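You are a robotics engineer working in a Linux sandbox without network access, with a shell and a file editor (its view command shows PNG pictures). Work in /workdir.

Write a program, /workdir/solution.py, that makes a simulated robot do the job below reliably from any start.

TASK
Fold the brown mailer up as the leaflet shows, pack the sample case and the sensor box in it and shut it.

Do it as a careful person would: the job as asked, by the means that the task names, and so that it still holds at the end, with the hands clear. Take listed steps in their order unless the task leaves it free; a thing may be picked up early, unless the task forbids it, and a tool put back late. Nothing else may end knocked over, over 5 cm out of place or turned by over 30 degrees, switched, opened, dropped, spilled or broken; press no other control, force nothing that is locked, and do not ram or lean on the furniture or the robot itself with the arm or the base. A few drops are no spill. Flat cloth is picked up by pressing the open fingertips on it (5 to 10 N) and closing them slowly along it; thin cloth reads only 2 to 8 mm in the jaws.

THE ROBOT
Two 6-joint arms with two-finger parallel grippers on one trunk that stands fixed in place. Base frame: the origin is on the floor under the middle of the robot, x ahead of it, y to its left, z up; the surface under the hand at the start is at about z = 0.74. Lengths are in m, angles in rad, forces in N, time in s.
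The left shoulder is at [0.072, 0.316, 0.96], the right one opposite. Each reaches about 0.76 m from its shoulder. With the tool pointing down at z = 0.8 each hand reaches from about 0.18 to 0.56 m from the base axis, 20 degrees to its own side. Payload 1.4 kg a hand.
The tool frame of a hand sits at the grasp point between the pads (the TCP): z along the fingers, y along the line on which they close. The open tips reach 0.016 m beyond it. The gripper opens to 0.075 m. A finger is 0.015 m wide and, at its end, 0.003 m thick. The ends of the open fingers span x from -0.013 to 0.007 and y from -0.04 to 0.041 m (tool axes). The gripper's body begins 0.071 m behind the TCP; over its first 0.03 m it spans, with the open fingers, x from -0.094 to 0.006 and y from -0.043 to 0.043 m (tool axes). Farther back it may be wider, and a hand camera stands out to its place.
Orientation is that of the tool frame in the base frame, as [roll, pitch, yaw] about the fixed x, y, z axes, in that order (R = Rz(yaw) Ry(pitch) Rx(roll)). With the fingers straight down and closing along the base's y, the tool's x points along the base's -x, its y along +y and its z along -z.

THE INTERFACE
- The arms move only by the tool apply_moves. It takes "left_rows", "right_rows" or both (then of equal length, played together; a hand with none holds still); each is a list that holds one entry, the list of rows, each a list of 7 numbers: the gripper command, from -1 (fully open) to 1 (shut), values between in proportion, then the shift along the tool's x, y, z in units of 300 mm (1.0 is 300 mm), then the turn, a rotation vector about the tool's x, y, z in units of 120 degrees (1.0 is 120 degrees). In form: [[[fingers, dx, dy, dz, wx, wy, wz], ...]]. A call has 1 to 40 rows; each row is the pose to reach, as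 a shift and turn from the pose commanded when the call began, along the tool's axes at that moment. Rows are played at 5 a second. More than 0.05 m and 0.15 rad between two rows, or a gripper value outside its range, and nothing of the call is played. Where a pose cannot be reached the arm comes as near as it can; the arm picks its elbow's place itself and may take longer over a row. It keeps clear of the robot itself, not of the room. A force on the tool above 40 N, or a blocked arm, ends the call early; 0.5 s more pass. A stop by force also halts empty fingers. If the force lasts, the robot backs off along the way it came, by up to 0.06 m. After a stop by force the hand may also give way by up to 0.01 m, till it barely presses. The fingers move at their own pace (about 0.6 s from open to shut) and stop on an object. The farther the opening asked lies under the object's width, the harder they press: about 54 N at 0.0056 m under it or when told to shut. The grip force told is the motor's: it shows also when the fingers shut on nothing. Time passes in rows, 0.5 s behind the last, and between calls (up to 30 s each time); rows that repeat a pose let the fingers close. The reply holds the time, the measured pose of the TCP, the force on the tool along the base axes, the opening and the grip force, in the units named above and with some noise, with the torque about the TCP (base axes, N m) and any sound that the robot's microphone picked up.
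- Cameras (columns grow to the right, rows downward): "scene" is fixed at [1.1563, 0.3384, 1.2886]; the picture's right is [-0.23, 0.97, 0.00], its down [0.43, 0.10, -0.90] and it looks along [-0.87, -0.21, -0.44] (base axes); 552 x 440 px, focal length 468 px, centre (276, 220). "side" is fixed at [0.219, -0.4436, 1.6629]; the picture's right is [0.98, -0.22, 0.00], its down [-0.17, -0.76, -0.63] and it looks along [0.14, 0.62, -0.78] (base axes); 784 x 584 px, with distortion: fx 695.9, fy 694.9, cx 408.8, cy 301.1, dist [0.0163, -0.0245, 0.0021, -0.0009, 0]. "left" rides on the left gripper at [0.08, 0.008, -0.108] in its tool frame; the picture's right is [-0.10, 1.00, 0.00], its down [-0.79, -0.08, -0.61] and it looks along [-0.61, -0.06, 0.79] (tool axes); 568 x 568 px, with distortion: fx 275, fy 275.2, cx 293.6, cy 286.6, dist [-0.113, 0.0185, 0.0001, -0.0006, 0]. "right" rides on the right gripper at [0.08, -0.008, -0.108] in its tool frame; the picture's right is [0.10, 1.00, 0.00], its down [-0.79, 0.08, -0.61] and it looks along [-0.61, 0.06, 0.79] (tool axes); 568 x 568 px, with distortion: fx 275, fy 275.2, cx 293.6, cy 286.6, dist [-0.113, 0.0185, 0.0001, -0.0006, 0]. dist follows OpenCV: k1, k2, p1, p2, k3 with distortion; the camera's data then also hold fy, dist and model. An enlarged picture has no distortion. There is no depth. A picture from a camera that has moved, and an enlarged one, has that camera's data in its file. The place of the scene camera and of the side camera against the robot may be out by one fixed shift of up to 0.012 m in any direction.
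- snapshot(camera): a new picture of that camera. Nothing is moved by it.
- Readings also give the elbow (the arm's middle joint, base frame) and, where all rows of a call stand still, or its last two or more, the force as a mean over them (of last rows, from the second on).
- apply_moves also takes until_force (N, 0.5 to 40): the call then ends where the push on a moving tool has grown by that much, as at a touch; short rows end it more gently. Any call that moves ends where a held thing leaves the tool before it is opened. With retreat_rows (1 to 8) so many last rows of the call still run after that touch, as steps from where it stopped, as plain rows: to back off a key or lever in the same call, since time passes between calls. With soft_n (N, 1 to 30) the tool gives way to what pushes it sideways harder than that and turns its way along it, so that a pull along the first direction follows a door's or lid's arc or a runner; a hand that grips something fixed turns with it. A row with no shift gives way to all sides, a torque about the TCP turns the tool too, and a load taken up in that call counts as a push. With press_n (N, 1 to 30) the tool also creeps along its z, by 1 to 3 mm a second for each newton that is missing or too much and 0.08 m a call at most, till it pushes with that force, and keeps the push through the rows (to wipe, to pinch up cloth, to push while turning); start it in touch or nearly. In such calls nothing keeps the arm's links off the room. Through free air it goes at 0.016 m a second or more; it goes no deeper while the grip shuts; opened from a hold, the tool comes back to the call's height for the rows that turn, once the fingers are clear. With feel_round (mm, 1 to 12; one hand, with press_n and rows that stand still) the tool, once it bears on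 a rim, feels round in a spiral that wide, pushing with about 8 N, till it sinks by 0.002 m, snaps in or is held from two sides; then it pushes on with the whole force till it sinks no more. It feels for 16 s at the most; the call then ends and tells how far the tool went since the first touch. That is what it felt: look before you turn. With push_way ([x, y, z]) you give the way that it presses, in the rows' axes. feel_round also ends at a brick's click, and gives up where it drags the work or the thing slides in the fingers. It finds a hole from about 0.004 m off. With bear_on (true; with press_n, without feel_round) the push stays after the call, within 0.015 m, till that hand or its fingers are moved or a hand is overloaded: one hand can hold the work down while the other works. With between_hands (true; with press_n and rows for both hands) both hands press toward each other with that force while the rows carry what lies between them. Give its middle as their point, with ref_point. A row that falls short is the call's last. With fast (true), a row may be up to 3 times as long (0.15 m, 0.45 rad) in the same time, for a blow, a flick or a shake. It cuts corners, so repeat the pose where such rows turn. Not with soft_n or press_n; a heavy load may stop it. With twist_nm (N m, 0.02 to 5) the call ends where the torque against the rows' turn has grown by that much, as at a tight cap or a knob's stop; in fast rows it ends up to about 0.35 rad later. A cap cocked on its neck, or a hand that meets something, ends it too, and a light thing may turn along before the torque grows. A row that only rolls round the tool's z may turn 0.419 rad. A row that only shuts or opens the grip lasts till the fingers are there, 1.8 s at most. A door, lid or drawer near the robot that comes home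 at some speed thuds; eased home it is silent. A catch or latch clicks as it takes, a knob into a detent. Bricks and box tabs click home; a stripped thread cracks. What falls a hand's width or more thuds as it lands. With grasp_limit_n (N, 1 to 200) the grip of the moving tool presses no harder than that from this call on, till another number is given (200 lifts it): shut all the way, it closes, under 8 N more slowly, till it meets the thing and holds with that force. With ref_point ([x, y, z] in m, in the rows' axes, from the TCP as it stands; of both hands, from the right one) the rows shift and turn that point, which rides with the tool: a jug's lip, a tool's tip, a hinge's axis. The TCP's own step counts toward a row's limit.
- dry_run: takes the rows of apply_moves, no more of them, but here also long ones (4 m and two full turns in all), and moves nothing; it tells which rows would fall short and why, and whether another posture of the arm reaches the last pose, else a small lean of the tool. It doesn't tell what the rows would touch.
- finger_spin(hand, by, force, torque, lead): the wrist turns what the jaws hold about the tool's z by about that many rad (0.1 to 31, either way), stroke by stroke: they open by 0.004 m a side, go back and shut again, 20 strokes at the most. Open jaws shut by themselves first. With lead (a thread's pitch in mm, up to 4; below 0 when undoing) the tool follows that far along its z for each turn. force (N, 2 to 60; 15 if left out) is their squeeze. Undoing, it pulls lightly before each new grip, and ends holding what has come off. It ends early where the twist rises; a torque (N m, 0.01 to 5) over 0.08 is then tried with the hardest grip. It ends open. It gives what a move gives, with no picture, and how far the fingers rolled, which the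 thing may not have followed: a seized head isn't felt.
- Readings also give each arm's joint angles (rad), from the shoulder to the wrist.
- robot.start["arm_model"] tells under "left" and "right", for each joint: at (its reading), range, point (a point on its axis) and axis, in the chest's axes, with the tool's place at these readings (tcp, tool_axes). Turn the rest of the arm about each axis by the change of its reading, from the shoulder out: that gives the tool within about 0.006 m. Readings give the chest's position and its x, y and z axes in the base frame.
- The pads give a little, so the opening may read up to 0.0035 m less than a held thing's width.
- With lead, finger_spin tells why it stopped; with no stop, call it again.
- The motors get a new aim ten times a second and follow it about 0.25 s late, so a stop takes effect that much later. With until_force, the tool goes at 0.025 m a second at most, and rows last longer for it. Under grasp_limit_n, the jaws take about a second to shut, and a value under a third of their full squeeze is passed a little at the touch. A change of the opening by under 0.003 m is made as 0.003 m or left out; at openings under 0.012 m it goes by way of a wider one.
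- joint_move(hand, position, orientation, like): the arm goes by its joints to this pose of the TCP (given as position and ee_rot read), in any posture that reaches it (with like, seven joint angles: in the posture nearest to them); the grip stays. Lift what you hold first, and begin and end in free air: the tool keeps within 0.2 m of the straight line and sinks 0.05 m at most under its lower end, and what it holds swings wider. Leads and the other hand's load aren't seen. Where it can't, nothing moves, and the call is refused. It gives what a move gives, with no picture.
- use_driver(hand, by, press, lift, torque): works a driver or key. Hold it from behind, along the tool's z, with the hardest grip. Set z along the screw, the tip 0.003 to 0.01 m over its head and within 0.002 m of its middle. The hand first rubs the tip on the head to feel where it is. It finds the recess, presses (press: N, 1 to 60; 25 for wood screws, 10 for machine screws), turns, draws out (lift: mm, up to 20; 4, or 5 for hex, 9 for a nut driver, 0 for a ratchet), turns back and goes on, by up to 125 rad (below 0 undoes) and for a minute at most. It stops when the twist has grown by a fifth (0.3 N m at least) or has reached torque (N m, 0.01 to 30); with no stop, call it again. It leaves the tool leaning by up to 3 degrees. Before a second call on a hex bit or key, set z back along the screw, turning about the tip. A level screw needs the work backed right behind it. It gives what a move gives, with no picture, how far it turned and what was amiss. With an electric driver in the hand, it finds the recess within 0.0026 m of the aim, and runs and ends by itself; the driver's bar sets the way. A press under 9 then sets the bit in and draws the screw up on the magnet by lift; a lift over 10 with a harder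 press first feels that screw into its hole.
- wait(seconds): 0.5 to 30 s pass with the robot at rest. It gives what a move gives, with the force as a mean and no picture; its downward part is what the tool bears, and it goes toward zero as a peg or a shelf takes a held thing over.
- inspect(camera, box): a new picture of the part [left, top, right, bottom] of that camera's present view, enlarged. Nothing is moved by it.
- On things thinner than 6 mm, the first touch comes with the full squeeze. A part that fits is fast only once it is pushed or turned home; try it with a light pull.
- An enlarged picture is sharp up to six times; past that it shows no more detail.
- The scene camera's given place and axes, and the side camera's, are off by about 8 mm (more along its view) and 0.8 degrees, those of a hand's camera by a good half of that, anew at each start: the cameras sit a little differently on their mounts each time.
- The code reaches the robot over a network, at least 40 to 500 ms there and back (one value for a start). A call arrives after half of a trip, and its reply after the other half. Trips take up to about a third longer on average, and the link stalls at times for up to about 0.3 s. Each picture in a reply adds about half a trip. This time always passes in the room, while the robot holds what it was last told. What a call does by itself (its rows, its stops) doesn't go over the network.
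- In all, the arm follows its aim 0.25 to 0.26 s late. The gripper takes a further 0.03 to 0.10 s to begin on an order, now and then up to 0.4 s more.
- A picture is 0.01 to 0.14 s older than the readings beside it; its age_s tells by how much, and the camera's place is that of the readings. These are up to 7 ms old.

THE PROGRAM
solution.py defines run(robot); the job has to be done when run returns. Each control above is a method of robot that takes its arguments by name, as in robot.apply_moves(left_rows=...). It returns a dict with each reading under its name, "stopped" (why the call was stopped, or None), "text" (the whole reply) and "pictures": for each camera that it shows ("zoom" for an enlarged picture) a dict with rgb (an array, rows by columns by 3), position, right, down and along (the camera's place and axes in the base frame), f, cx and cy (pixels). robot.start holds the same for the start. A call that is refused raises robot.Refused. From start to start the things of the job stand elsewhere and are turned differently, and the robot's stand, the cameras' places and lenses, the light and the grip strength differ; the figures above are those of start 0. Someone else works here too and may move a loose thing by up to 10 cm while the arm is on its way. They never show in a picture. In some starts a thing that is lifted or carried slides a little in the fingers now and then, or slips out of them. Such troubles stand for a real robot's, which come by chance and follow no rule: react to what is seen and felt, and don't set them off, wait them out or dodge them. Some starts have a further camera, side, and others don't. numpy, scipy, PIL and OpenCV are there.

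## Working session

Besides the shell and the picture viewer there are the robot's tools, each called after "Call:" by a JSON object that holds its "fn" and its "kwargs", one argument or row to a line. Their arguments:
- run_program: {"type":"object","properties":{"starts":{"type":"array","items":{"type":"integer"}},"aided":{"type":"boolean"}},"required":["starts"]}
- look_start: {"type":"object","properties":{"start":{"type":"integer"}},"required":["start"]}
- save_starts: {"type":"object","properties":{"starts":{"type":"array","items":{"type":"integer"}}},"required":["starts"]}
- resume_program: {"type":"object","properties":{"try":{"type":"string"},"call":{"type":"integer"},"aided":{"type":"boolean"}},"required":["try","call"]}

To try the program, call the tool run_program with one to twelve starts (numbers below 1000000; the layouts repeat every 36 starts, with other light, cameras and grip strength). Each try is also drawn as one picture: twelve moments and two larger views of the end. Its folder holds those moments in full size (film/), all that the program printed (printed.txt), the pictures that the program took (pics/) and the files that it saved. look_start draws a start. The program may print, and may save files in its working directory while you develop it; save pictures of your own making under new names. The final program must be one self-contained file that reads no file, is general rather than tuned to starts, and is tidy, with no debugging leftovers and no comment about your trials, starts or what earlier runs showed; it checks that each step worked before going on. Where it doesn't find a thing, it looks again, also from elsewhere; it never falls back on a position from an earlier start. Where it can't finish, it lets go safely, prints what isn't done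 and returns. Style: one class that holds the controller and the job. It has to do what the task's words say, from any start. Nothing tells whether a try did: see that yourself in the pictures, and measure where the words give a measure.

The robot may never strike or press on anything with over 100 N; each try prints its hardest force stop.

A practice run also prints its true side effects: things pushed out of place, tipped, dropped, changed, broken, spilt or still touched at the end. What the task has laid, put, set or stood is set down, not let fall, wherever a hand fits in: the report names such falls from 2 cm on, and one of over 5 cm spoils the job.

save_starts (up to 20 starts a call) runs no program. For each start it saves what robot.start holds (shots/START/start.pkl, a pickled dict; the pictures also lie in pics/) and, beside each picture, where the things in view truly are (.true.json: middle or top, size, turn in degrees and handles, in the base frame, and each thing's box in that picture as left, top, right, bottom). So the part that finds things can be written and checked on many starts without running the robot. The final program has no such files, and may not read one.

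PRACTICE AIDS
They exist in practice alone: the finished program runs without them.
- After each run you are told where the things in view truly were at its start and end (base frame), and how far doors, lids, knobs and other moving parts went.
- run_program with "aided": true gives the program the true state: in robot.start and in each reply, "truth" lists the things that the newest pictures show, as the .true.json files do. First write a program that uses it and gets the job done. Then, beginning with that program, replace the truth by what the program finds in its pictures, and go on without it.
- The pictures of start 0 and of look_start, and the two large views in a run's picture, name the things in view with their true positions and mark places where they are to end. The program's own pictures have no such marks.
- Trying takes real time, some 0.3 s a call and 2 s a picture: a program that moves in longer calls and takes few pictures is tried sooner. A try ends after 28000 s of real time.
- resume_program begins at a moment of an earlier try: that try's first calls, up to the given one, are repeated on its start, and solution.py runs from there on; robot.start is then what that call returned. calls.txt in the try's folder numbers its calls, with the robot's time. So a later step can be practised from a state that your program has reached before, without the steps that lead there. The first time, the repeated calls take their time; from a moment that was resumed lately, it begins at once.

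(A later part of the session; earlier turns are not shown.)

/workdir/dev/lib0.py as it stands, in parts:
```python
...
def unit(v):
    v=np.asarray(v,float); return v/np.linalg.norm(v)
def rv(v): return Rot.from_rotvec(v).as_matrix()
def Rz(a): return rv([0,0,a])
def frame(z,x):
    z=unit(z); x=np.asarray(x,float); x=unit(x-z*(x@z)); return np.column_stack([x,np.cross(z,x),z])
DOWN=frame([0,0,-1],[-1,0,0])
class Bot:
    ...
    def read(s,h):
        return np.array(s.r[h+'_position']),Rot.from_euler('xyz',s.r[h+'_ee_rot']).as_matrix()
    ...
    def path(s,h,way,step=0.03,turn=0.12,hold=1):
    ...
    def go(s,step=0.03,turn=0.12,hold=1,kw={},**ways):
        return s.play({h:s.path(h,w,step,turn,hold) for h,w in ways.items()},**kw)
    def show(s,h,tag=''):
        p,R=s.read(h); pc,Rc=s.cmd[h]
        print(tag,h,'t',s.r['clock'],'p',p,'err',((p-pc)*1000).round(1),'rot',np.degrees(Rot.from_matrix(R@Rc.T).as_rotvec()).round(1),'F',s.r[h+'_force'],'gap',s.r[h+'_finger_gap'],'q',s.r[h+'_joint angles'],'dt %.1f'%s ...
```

```bash
cd /workdir; cut -c1-900 runs/004_start9/printed.txt | head -30; cat runs/004_start9/calls.txt; cat > tmp/mont.py <<'E'
import sys
from PIL import Image, ImageDraw
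import os
def mont(files,out='tmp/a.png',cols=3,w=640):
    ims=[Image.open(f).convert('RGB') for f in files]
    ims=[i.resize((w,int(w*i.size[1]/i.size[0])),Image.LANCZOS) for i in ims]
    h=max(i.size[1] for i in ims); rows=(len(ims)+cols-1)//cols
    W=Image.new('RGB',(cols*w,rows*h))
    for k,i in enumerate(ims):
        ImageDraw.Draw(i).text((4,4),os.path.basename(files[k]),fill=(255,0,0))
        W.paste(i,((k%cols)*w,(k//cols)*h))
    W.save(out)
if __name__=='__main__':
    mont(sys.argv[3:],cols=int(sys.argv[1]),w=int(sys.argv[2]))
E
P=runs/004_start9/pics; python3 tmp/mont.py 3 600 $P/008_left.png $P/012_left.png $P/013_zoom.png $P/017_right.png $P/018_zoom.png $P/031_left.png
```

```text
/workdir/runs/004_start9 ['.link', 'solution.py', 'printed.txt', 'pics'] True
dict_keys(['stopped', 'text', 'clock', 'left_position', 'left_ee_rot', 'left_force', 'left_moment', 'left_finger_gap', 'left_finger_force', 'left_joint angles', 'left_elbow', 'right_position', 'right_ee_rot', 'right_force', 'right_moment', 'right_finger_gap', 'right_finger_force', 'right_joint angles', 'right_elbow', "left joints allow a turn about the tool's z of", 'chest position', 'chest axes', 'truth', 'pictures']) clock: 5.4
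left_position: [0.3991, 0.1298, 0.9816]
left_ee_rot: [-3.128, 0.009, 3.131]
left_force: [-9.3, 4.2, -4.5]
left_moment: [-0.09, -0.05, -0.07]
left_finger_gap: 0.0749
left_finger_force: 0.1
left_joint angles: [0.415, 0.593, 0.0, 1.044, 1.491, 1.562, 0.405]
left_elbow: [0.2131, 0.2321, 1.179]
right_position: [0.2985, -0.397, 0.9701]
right_ee_rot: [-3.138, -0.021, 3.133]
right_force: [-0.7, -0.4, -0.8]
right_moment: [0.02, 0.03, -0.02]
right_finger_gap: 0.0749
right_finger_force: 0.1
right_joint angles: [-0.326, 0.12, 0.0, 1.742, 1.299, 1.581, -0.318]
right_elbow: [0.109, -0.3171, 1.2219]
left joints allow a turn about the tool's z of: [2.618, -1.571]
chest position: [0.0, 0.0, 0.9601]
chest axes: [[1.0, 0.0, 0.0], [0.0, 1.0, 0.0], [0.0, 0.0, 1.0]] dict_keys([]) [{'name': 'brown mailer', 'centre': [0.429, 0.132, 0.741], 'size': [0.216, 0.133, 0.003], 'yaw': -94.0, 'tilt': 0, 'foot_top_z': [0.74, 0.743]}, {'name': 'sample case', 'centre': [0.54, 0.487, 0.749], 'size': [0.12, 0.056, 0.019], 'yaw': -173.0, 'tilt': 0, 'foot_top_z': [0.74, 0.759]}, {'name': 'brown mailer inside', 'top': [0.433, 0.132, 0.743], 'size': [0.172, 0.106], 'yaw': -94.0}, {'name': 'sensor box', 'centre': [0.63, -0.147, 0.75], 'size': [0.1, 0.045, 0.02], 'yaw': -137.0, 'tilt': 0, 'foot_top_z': [0.74, 0.76]}, {'name': 'brown mailer front wall', 'centre': [0.331, 0.139, 0.741], 'moves': 'turns', 'axis': [0.07, 1.0, 0.0], 'pivot': [0.363, 0.137, 0.741], 'now': 0.0, 'shut_open': [90.0, 0.0]}, {'name': 'brown mailer back wall', 'centre': [0.528, 0.125, 0.741], 'moves': 'turns', 'axis': [-0.07, -1.0, 0.0]
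 left t 5.4 p [0.3991 0.1298 0.9816] err [-0.9 -0.2  1.6] rot [-0.8 -0.5 -0.6] F [-9.3, 4.2, -4.5] gap 0.0749 q [0.415, 0.593, 0.0, 1.044, 1.491, 1.562, 0.405] dt 3.0
1.7252016067504883 dict_keys(['stopped', 'text', 'taken', 'truth', 'pictures']) taken
 left t 7.6 p [0.3979 0.1304 0.9822] err [-2.1  0.4  2.2] rot [-0.7 -0.2 -0.3] F [-6.2, 3.0, -3.0] gap 0.0 q [0.415, 0.593, 0.0, 1.042, 1.497, 1.562, 0.41] dt 1.6
 left t 9.7 p [0.4205 0.125  0.8592] err [ 0.5 -5.   9.2] rot [-0.8 -0.6  0.2] F [1.1, -1.4, 2.8] gap 0.0 q [0.405, 0.71, 0.0, 1.34, 1.075, 1.562, 0.408] dt 1.6
 right t 14.0 p [ 0.4149 -0.1271  0.8699] err [-5.1 -7.1 -0.1] rot [-1.1  1.  -1.5] F [-7.2, -3.0, -0.6] gap 0.0749 q [0.321, 0.417, 0.0, 1.784, 0.737, 1.023, -1.161] dt 3.1
 left t 16.5 p [0.4232 0.1249 0.8112] err [ 3.2 -5.1 11.2] rot [-1.  -1.   0.2] F [1.2, -1.8, 3.1] gap 0.0 q [0.403, 0.773, 0.0, 1.431, 0.915, 1.562, 0.407] dt 1.3
 left t 18.1 p [0.4234 0.1246 0.7803] err [ 3.4 -5.4 10.3] rot [-1.  -1.   0.2] F [0.3, -0.6, 2.0] gap 0.0 q [0.403, 0.829, 0.0, 1.464, 0.826, 1.562, 0.407] dt 1.2
 left t 19.2 p [0.4242 0.1244 0.7747] err [ 4.2 -5.6  9.7] rot [-1.  -1.1  0.2] F [-0.4, -1.3, 2.7] gap 0.0 q [0.403, 0.841, 0.0, 1.468, 0.808, 1.562, 0.407] dt 0.8
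 left t 20.2 p [0.4237 0.1244 0.7699] err [ 3.7 -5.6  9.9] rot [-1.  -1.1  0.2] F [-0.4, -0.8, 1.8] gap 0.0 q [0.403, 0.848, 0.0, 1.473, 0.796, 1.562, 0.407] dt 1.1
1 0.1 s inspect
2 0.4 s inspect
3 0.6 s inspect
4 0.8 s inspect
5 1.0 s inspect
6 5.4 s apply_moves
7 5.5 s snapshot
8 7.6 s apply_moves
9 7.8 s snapshot
10 9.7 s apply_moves
11 9.8 s snapshot
12 10.0 s inspect
13 10.3 s inspect
14 14.0 s apply_moves
15 14.4 s snapshot
16 14.6 s inspect
17 16.5 s apply_moves
18 18.1 s apply_moves
19 19.2 s apply_moves
20 20.2 s apply_moves
21 21.3 s apply_moves
22 22.3 s apply_moves
23 23.4 s apply_moves
24 24.4 s apply_moves
25 25.4 s apply_moves
26 26.5 s apply_moves
27 26.6 s snapshot
28 28.4 s apply_moves
```

View /workdir/tmp/a.png

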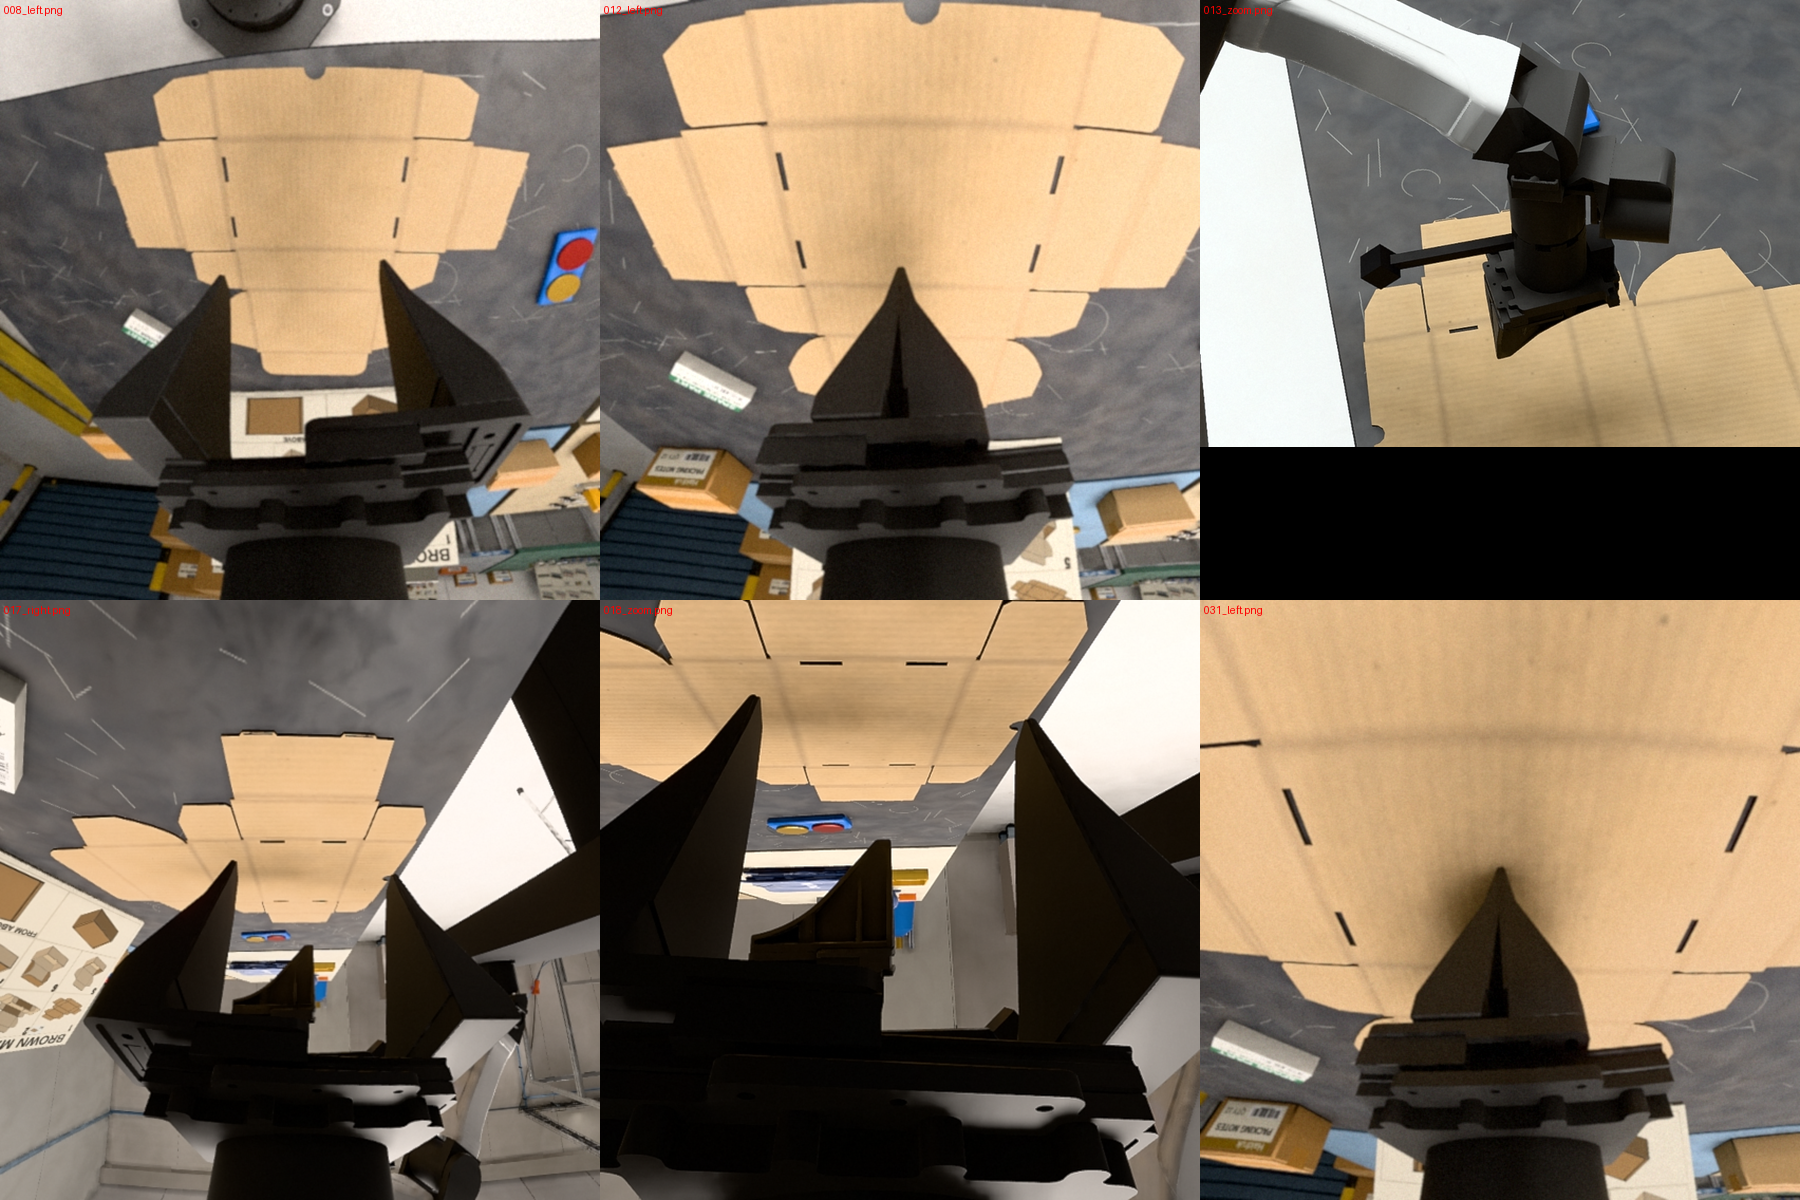

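```bash
cd /workdir; cat > dev/util.py <<'E'
import numpy as np, cv2, json, glob
from PIL import Image
def load(path):
    c=json.load(open(path[:-4]+'.json')); c={k:(np.array(v) if isinstance(v,list) else v) for k,v in c.items()}
    c['rgb']=np.array(Image.open(path).convert('RGB')); return c
def proj(c,P):
    R=np.array([c['right'],c['down'],c['along']]); q=(np.asarray(P)-c['position'])@R.T
    x=q[...,0]/q[...,2]; y=q[...,1]/q[...,2]
    if 'dist' in c:
        k1,k2,p1,p2,k3=c['dist']; r2=x*x+y*y; s=1+r2*(k1+r2*(k2+r2*k3))
        x,y=x*s+2*p1*x*y+p2*(r2+2*x*x),y*s+p1*(r2+2*y*y)+2*p2*x*y
    return np.stack([c['f']*x+c['cx'],c.get('fy',c['f'])*y+c['cy']],-1)
E
cat > tmp/rect.py <<'E'
import sys; sys.path.insert(0,'dev')
from util import *
c=load('runs/004_start9/pics/001_zoom.png'); print({k:v for k,v in c.items() if k!='rgb'})
a=np.radians(-94.05); ex=np.array([np.cos(a),np.sin(a),0]); ey=np.array([-np.sin(a),np.cos(a),0])
xs=np.arange(-0.28,0.28,0.0004); ys=np.arange(0.35,-0.16,-0.0004)
X,Y=np.meshgrid(xs,ys); P=np.array([0.429,0.132,0.743])+X[...,None]*ex+Y[...,None]*ey
uv=proj(c,P).astype('f4'); im=cv2.remap(c['rgb'],uv[...,0],uv[...,1],cv2.INTER_CUBIC)
Image.fromarray(im).save('tmp/a.png')
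E
python3 tmp/rect.py
```

```text
{'position': array([ 0.3293, -0.4652,  1.6949]), 'right': array([ 0.9645, -0.2641,  0.    ]), 'down': array([-0.2062, -0.7531, -0.6248]), 'along': array([ 0.165 ,  0.6026, -0.7808]), 'f': 1343.8, 'cx': 334.7, 'cy': 112.0, 'age_s': 0.075}
```

View /workdir/tmp/a.png

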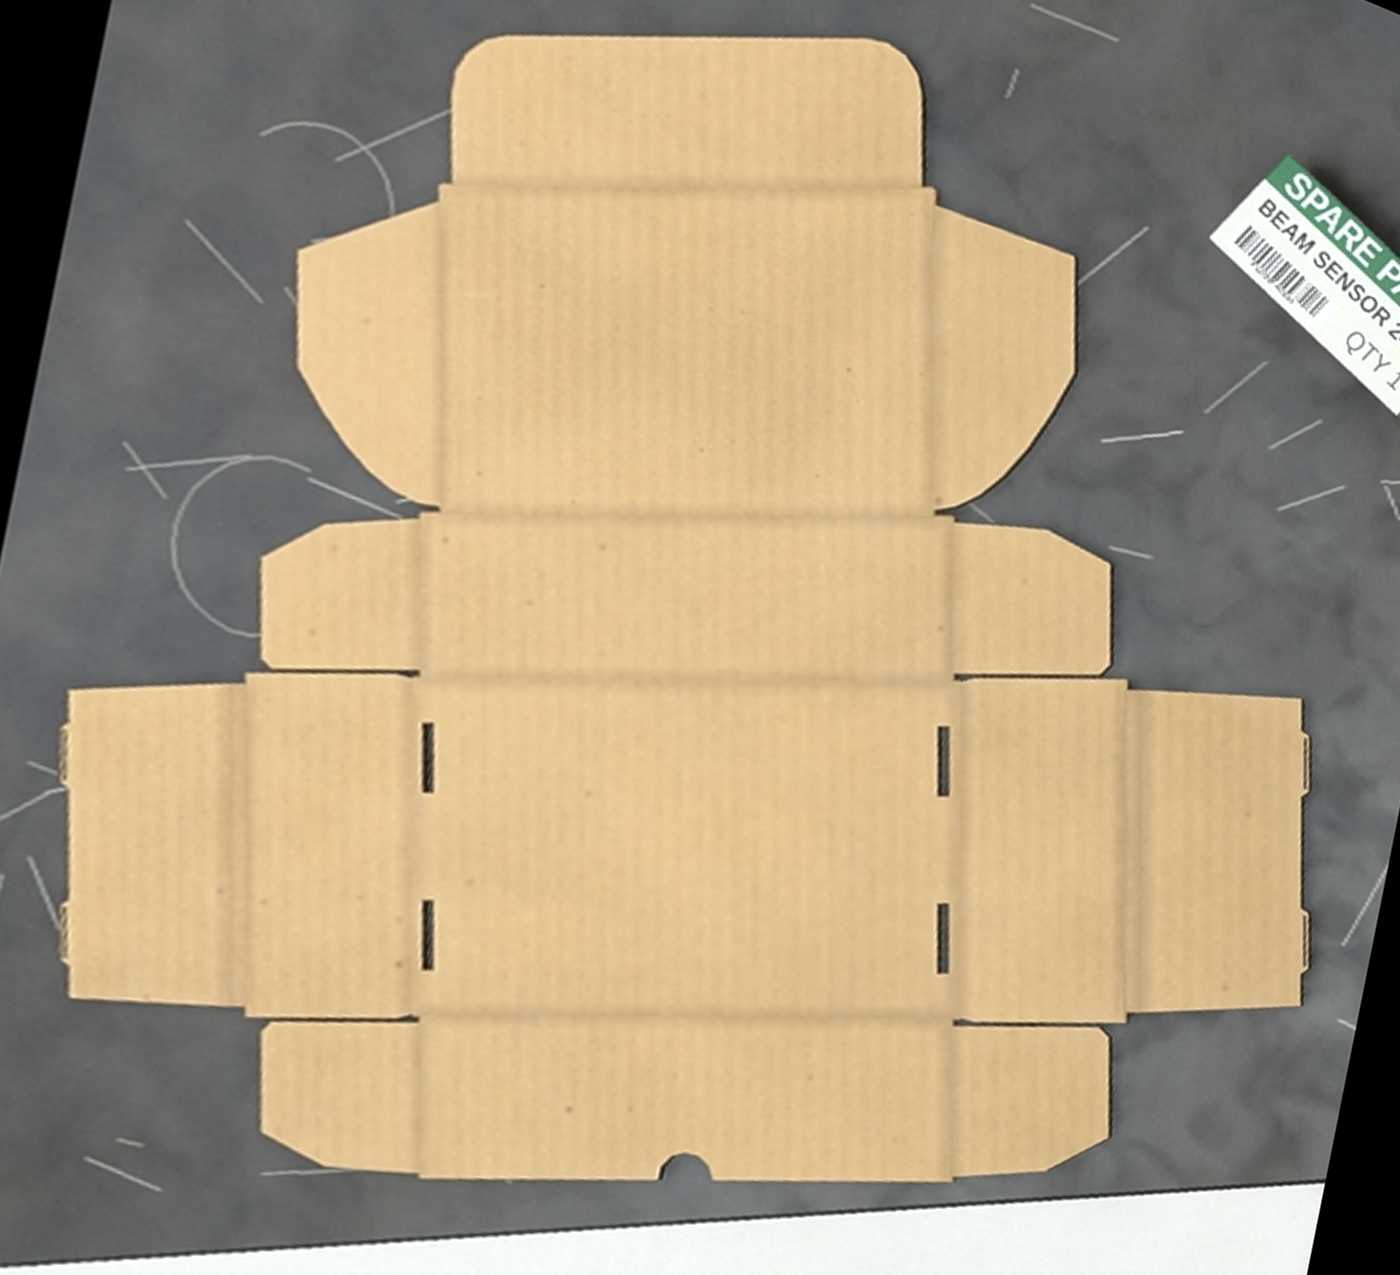

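```bash
cd /workdir; cat > tmp/kin.py <<'E'
import pickle,numpy as np
from scipy.spatial.transform import Rotation as Rot
np.set_printoptions(precision=4,suppress=True,linewidth=200)
# express the model at zero configuration
for s in (0,9,13,20):
  d=pickle.load(open(f'shots/{s}/start.pkl','rb'))
  for h in('left','right'):
    m=d['arm_model'][h]; at=np.array(m['at']); P=np.array(m['point']); A=np.array(m['axis']); tcp=np.array(m['tcp']); T=np.array(m['tool_axes']).T
    q=np.array([0,0,0,np.pi/2,0,np.pi/2,0])
    R=np.eye(3);t=np.zeros(3); out=[]
    for i in (0,1,3,4,5,6):
        a=A[i]/np.linalg.norm(A[i]); out.append(np.r_[R@P[i]+t,R@a])
        r=Rot.from_rotvec(a*(q[i]-at[i])).as_matrix(); t=t+R@(P[i]-r@P[i]); R=R@r
    print(s,h,at); print(np.array(out)); print(R@tcp+t); print((R@T).T.ravel())
E
python3 tmp/kin.py
```

```text
0 left [-0.91    0.0304  0.      1.8186  1.2935  1.5722 -0.8999]
[[ 0.06    0.3    -0.0409  0.      0.     -1.    ]
 [ 0.08    0.3     0.     -0.      1.      0.    ]
 [ 0.08    0.3     0.264  -0.      1.     -0.    ]
 [ 0.325   0.3     0.324  -0.      1.     -0.    ]
 [ 0.3991  0.3     0.3636  0.0001  0.      1.    ]
 [ 0.4343  0.3     0.324  -1.     -0.      0.0001]]
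[0.5654 0.3    0.2801]
[-0.0001  0.     -1.     -0.      1.0001  0.      1.      0.     -0.0001]
0 right [-0.2621  0.1246  0.      1.7319  1.3025  1.5806 -0.2515]
[[ 0.06   -0.3    -0.0409  0.      0.      1.    ]
 [ 0.08   -0.3     0.      0.      1.      0.    ]
 [ 0.08   -0.3     0.264   0.      1.     -0.    ]
 [ 0.325  -0.3     0.324   0.      1.     -0.    ]
 [ 0.399  -0.3     0.3635  0.0002  0.     -1.    ]
 [ 0.4343 -0.3     0.324   1.     -0.0001  0.0001]]
[ 0.5653 -0.3     0.28  ]
[ 0.0002 -0.0001 -1.      0.0001  1.     -0.0001  1.     -0.0001  0.0001]
9 left [-0.8922  0.3932  0.      1.4676  1.2732  1.579  -0.8831]
[[ 0.06    0.3    -0.0409  0.      0.     -1.    ]
 [ 0.0801  0.3     0.      0.      1.      0.    ]
 [ 0.08    0.3     0.264   0.      1.     -0.    ]
 [ 0.325   0.3     0.324   0.      1.     -0.    ]
 [ 0.399   0.3     0.3635  0.0001 -0.      1.    ]
 [ 0.4343  0.2999  0.324  -1.      0.0001  0.0001]]
[0.5654 0.3    0.28  ]
[-0.0001  0.0001 -1.      0.0001  1.      0.      1.     -0.0001 -0.0001]
9 right [-0.3267  0.1199  0.      1.7415  1.2989  1.5802 -0.3175]
[[ 0.06   -0.3    -0.0409  0.      0.      1.    ]
 [ 0.08   -0.3    -0.      0.      1.      0.    ]
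 [ 0.08   -0.2999  0.264   0.      1.      0.    ]
 [ 0.325  -0.3     0.324   0.      1.      0.    ]
 [ 0.3991 -0.3001  0.3635 -0.0001  0.0001 -1.    ]
 [ 0.4344 -0.3     0.324   1.     -0.0001 -0.0002]]
[ 0.5654 -0.3001  0.28  ]
[-0.0001  0.0001 -1.      0.0001  1.      0.0001  1.     -0.0001 -0.0002]
13 left [-0.7405  0.4037  0.      1.4533  1.2704  1.582  -0.7299]
[[ 0.06    0.3    -0.0409  0.      0.     -1.    ]
 [ 0.08    0.3     0.     -0.      1.      0.    ]
 [ 0.08    0.3     0.264  -0.      1.     -0.    ]
 [ 0.3251  0.3     0.3239 -0.      1.     -0.    ]
 [ 0.399   0.3     0.3634  0.0002 -0.      1.    ]
 [ 0.4344  0.3     0.3239 -1.     -0.0001  0.0002]]
[0.5653 0.2999 0.2799]
[-0.0002  0.     -1.     -0.0001  1.      0.0001  1.      0.0001 -0.0002]
13 right [0.5706 0.3143 0.     1.5734 1.2486 1.5746 0.5587]
[[ 0.06   -0.3    -0.0409  0.      0.      1.    ]
 [ 0.08   -0.3     0.      0.0001  1.      0.    ]
 [ 0.08   -0.3     0.264   0.0001  1.     -0.    ]
 [ 0.325  -0.3     0.324   0.0001  1.     -0.    ]
 [ 0.399  -0.3001  0.3635 -0.      0.     -1.    ]
 [ 0.4343 -0.3     0.324   1.     -0.     -0.0001]]
[ 0.5653 -0.3001  0.28  ]
[-0.0001 -0.     -1.      0.0001  1.     -0.      1.     -0.     -0.0001]
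20 left [0.24   0.178  0.     1.5296 1.4301 1.5795 0.2332]
[[ 0.06    0.3    -0.0409  0.      0.     -1.    ]
 [ 0.08    0.2999 -0.      0.      1.      0.    ]
 [ 0.08    0.3     0.264   0.      1.     -0.    ]
 [ 0.325   0.3     0.3239  0.      1.      0.    ]
 [ 0.3989  0.3     0.3635  0.     -0.      1.    ]
 [ 0.4343  0.3     0.324  -1.     -0.      0.    ]]
[0.5652 0.3    0.28  ]
[ 0.     -0.     -1.     -0.0001  1.      0.      1.      0.     -0.    ]
20 right [-0.3711  0.1162  0.      1.6354  1.4083  1.5834 -0.3641]
[[ 0.06   -0.3    -0.0409  0.      0.      1.    ]
 [ 0.0799 -0.3     0.     -0.0001  1.      0.    ]
 [ 0.08   -0.2999  0.264  -0.0001  1.      0.    ]
 [ 0.3249 -0.3     0.324  -0.0001  1.      0.    ]
 [ 0.3989 -0.3     0.3636 -0.0001  0.0001 -1.    ]
 [ 0.4343 -0.3     0.324   1.      0.0002 -0.0001]]
[ 0.5652 -0.3     0.2801]
[-0.0001 -0.     -1.     -0.0002  1.      0.      1.      0.0002 -0.0001]
```

```bash
cd /workdir; cat > dev/kin0.py <<'E'
SIDE={'left':1.0,'right':-1.0}
CHEST=0.96
QLO=np.array([-2.583,-1.536,0.035,-1.536,0.035,-2.059]); QHI=np.array([3.019,2.059,3.054,1.536,3.107,2.059])
Q0=np.array([0,0,np.pi/2,0,np.pi/2,0])
def chain(h):
    m=SIDE[h]
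    P=np.array([[0.06,0,0],[0.08,0,0],[0.08,0,0.264],[0.325,0,0.324],[0.399,0,0.324],[0.399,0,0.324]])+[0,0.3*m,CHEST]
    A=np.array([[0,0,-m],[0,1,0],[0,1,0],[0,1,0],[0,0,m],[-m,0,0]],float)
    return P,A,np.array([0.5653,0.3*m,CHEST+0.28]),np.array([[0,0,1.],[0,1,0],[-1,0,0]])
def fk(h,q,full=False):
    P,A,tcp,T=chain(h); R=np.eye(3); t=np.zeros(3); ps=[];ax=[]
    for i in range(6):
        ps.append(R@P[i]+t); ax.append(R@A[i])
        r=rv(A[i]*(q[i]-Q0[i])); t=t+R@(P[i]-r@P[i]); R=R@r
    if full: return R@tcp+t,R@T,np.array(ps),np.array(ax)
    return R@tcp+t,R@T
def ik(h,p,R):
    m=SIDE[h]; w=np.asarray(p)-0.1663*R[:,2]-0.044*R[:,0]-[0.06,0.3*m,CHEST]
    a=np.arctan2(w[1],w[0]); L=Rz(-a)@R; z=L[:,2]
    side=np.arcsin(np.clip(z[1],-1,1)); pitch=np.arctan2(-z[2],z[0])
    r=np.hypot(w[0],w[1])-0.02-0.074*np.cos(pitch); v=w[2]+0.074*np.sin(pitch)
    l1,l2=0.264,np.hypot(0.245,0.06); d=np.hypot(r,v)
    c=(l1*l1+d*d-l2*l2)/(2*l1*d)
    if abs(c)>1: return None
    q1=np.arctan2(r,v)-np.arccos(c)
    fore=np.arctan2(-(v-l1*np.cos(q1)),r-l1*np.sin(q1))+np.arctan2(0.06,0.245)
    x=(rv([0,pitch,0])@Rz(side)).T@L[:,0]
    roll=np.arctan2(x[1],-x[2])
    return np.array([-m*a,q1,fore-q1+np.pi/2,pitch-fore,np.pi/2+m*side,-m*roll])
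def margin(q): return -9 if q is None else min((q-QLO).min(),(QHI-q).min())
def joints(r,h): return np.delete(np.array(r[h+'_joint angles']),2)
E
cat > tmp/t.py <<'E'
exec(open('dev/lib0.py').read()); exec(open('dev/kin0.py').read())
for s in (0,9):
  d=pickle.load(open(f'shots/{s}/start.pkl','rb'))
  for h in SIDE:
    q=joints(d,h); p,R=fk(h,q); print(p,d[h+'_position'],q,ik(h,p,R))
rng=np.random.default_rng(0)
for i in range(5):
    q=np.array([0.3,0.5,1.4,0.8,1.5,0])+rng.normal(size=6)*0.3
    for h in SIDE: print(ik(h,*fk(h,q))-q)
print(ik('left',[0.42,0.13,0.77],DOWN),ik('left',[0.42,0.13,0.85],DOWN))
al=unit([0.165,0.6026,-0.7808])
for nm,Rs in (('y',[frame(np.cross(x,s*al),x) for s in(1,-1) for x in [rv(al*a)@unit(np.cross(al,[0,0,1])) for a in np.arange(0,6.28,0.3)]]),('x',[frame(z,s*al) for s in(1,-1) for z in [rv(al*a)@unit(np.cross(al,[0,0,1])) for a in np.arange(0,6.28,0.3)]])):
  for h in SIDE:
    for i,R in enumerate(Rs):
        q=ik(h,[0.45,0.0,0.9],R)
        if margin(q)>0.05: print(nm,h,i,R[:,2],R[:,0],q)
E
python3 tmp/t.py
```

```text
[0.1877 0.5207 0.9741] [0.1878, 0.5205, 0.9742] [-0.909  0.03   1.819  1.293  1.573 -0.901] [-0.909  0.03   1.819  1.293  1.573 -0.901]
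[ 0.3062 -0.3791  0.9714] [0.3059, -0.379, 0.9711] [-0.262  0.124  1.731  1.302  1.581 -0.251] [-0.262  0.124  1.731  1.302  1.581 -0.251]
[0.25   0.5921 0.9511] [0.2503, 0.5923, 0.9512] [-0.892  0.393  1.468  1.274  1.58  -0.883] [-0.892  0.393  1.468  1.274  1.58  -0.883]
[ 0.2986 -0.3968  0.9699] [0.2986, -0.3971, 0.9701] [-0.326  0.12   1.742  1.299  1.58  -0.318] [-0.326  0.12   1.742  1.299  1.58  -0.318]
[-0. -0.  0.  0.  0. -0.]
[-0. -0.  0.  0.  0. -0.]
[-0. -0.  0. -0.  0. -0.]
[-0. -0.  0. -0.  0. -0.]
[-0. -0.  0.  0.  0. -0.]
[-0. -0.  0.  0.  0. -0.]
[ 0. -0.  0.  0.  0. -0.]
[ 0. -0.  0.  0.  0. -0.]
[ 0. -0.  0. -0.  0. -0.]
[ 0. -0.  0. -0.  0. -0.]
[0.3983 0.851  1.4727 0.8179 1.5708 0.3983] [0.3983 0.7256 1.355  1.061  1.5708 0.3983]
y left 6 [ 0.8924 -0.4283 -0.142 ] [-0.4199 -0.6734 -0.6084] [ 0.6535  0.5107  2.4404 -1.2349  1.7747  0.9385]
y left 7 [ 0.7285 -0.6082 -0.3154] [-0.6649 -0.5167 -0.5393] [ 0.5336  0.4107  2.3306 -0.8456  1.4171  0.9148]
y left 8 [ 0.4994 -0.7337 -0.4607] [-0.8505 -0.3139 -0.422 ] [ 0.4449  0.4261  2.1089 -0.4231  1.107   0.8126]
y left 9 [ 0.2258 -0.7937 -0.5648] [-0.9601 -0.0831 -0.267 ] [0.3946 0.5516 1.7752 0.077  0.8686 0.6236]
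y left 10 [-0.068  -0.7828 -0.6185] [-0.9839  0.1552 -0.0882] [0.3782 0.8028 1.2776 0.7111 0.7188 0.3392]
y right 5 [ 0.9767 -0.2102  0.0442] [-0.1375 -0.7699 -0.6232] [ 1.0061  0.904   1.9095 -1.3701  2.7863 -1.0167]
y right 6 [ 0.8924 -0.4283 -0.142 ] [-0.4199 -0.6734 -0.6084] [ 0.9953  0.8272  1.5394  0.0473  2.9503 -0.0748]
x left 0 [ 0.9645 -0.2641  0.    ] [ 0.165   0.6026 -0.7808] [ 0.9042  0.6767  2.2963 -1.4023  2.2077 -0.6749]
x left 1 [ 0.8605 -0.4748 -0.1846] [ 0.165   0.6026 -0.7808] [ 0.8016  0.475   2.3598 -1.07    1.8629 -0.5962]
x left 2 [ 0.6796 -0.6432 -0.3528] [ 0.165   0.6026 -0.7808] [ 0.6832  0.3522  2.3034 -0.7233  1.5009 -0.61  ]
x left 3 [ 0.438  -0.7541 -0.4894] [ 0.165   0.6026 -0.7808] [ 0.5756  0.3362  2.1319 -0.3357  1.1657 -0.7046]
x left 4 [ 0.1573 -0.7976 -0.5823] [ 0.165   0.6026 -0.7808] [ 0.498   0.4345  1.8411  0.1378  0.8949 -0.8941]
x left 5 [-0.1375 -0.7699 -0.6232] [ 0.165   0.6026 -0.7808] [ 0.4551  0.6629  1.3888  0.7578  0.7198 -1.1973]
x left 26 [-0.1375 -0.7699 -0.6232] [-0.165  -0.6026  0.7808] [0.3333 0.7645 1.4918 0.6921 0.6881 1.7624]
x right 0 [ 0.9645 -0.2641  0.    ] [ 0.165   0.6026 -0.7808] [ 0.9597  0.727   2.1676 -1.3238  2.7978  0.6749]
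x right 1 [ 0.8605 -0.4748 -0.1846] [ 0.165   0.6026 -0.7808] [0.9737 0.6596 1.7264 0.297  2.9342 1.7563]
x right 22 [ 0.8605 -0.4748 -0.1846] [-0.165  -0.6026  0.7808] [ 1.0109  1.009   1.3589  0.4859  2.9478 -1.2111]
```

```bash
cd /workdir; cat > dev/e2.py <<'E'
def run(robot):
    b=Bot(robot); log=[]
    T={t['name']:t for t in robot.start['truth']}; m=T['brown mailer']; c=np.array(m['centre']); 
    side=robot.start['pictures']['side']
    def px(P):
        q=np.array([side['right'],side['down'],side['along']])@(P-side['position']); return np.array([side['cx'],side['cy']])+side['f']*q[:2]/q[2]
    if abs(m['yaw']+94)<0.1 and abs(c[0]-0.429)<0.001:
        p=np.array([0.42,-0.03,0.92]); 
        for which in 'yx':
            al=unit(p+[0,0.02,0.02]-side['position']); z=np.array([0.2,-0.79,-0.57]); z=unit(z-al*(z@al))
            R=frame(z,np.cross(-al,z)) if which=='y' else frame(z,al)
            if margin(ik('left',p,R))<0: R=frame(z,-R[:,0])
            print(ik('left',p,R))
            for g in(-1,1):
                b.go(left=[(p,R,g)],hold=4); b.show('left')
                for d,w in((0.07,130),(0.02,65)):
                    u=px(p-d*R[:,2]-0.02*R[:,0]*(d>0.05))
                    r=robot.inspect(camera='side',box=[int(u[0]-w),int(u[1]-w*0.75),int(u[0]+w),int(u[1]+w*0.75)])
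                    log.append(('g','left',b.cmd['left'],b.r,r['pictures']['zoom']))
        b.go(left=[([0.3,0.45,0.98],DOWN,-1)])
    rng=np.random.default_rng(1)
    for h in SIDE:
        o='left' if h=='right' else 'right'
        b.go(**{o:[([0.22,0.5*SIDE[o],0.98],DOWN,-1)]})
        n=0
        while n<14:
            p=np.array([rng.uniform(0.25,0.55),rng.uniform(-0.1,0.3)*SIDE[h]+c[1]*0.5,rng.uniform(0.80,0.93)])
            R=rv(np.r_[rng.normal(size=2)*0.35,0])@Rz(rng.uniform(-2.2,1.2)*SIDE[h])@DOWN
            if margin(ik(h,p,R))<0.1 or R[2,2]>-0.75: continue
            cam=p+R@[0.08,0,-0.108]; al=R@[-0.61,0,0.79]
            if cam[0]<0.2 or unit(c-cam)@al<0.8: continue
            n+=1
            b.go(**{h:[(p,R,1)]},hold=2); b.show(h); print(np.degrees(joints(b.r,h)-ik(h,p,R)).round(2))
            r=robot.snapshot(camera=h); log.append(('c',h,b.cmd[h],b.r,r['pictures'][h]))
    pickle.dump((robot.start,log),open('log.pkl','wb'))
E
cat dev/lib0.py dev/kin0.py dev/e2.py > solution.py
```

```text
(no output)
```

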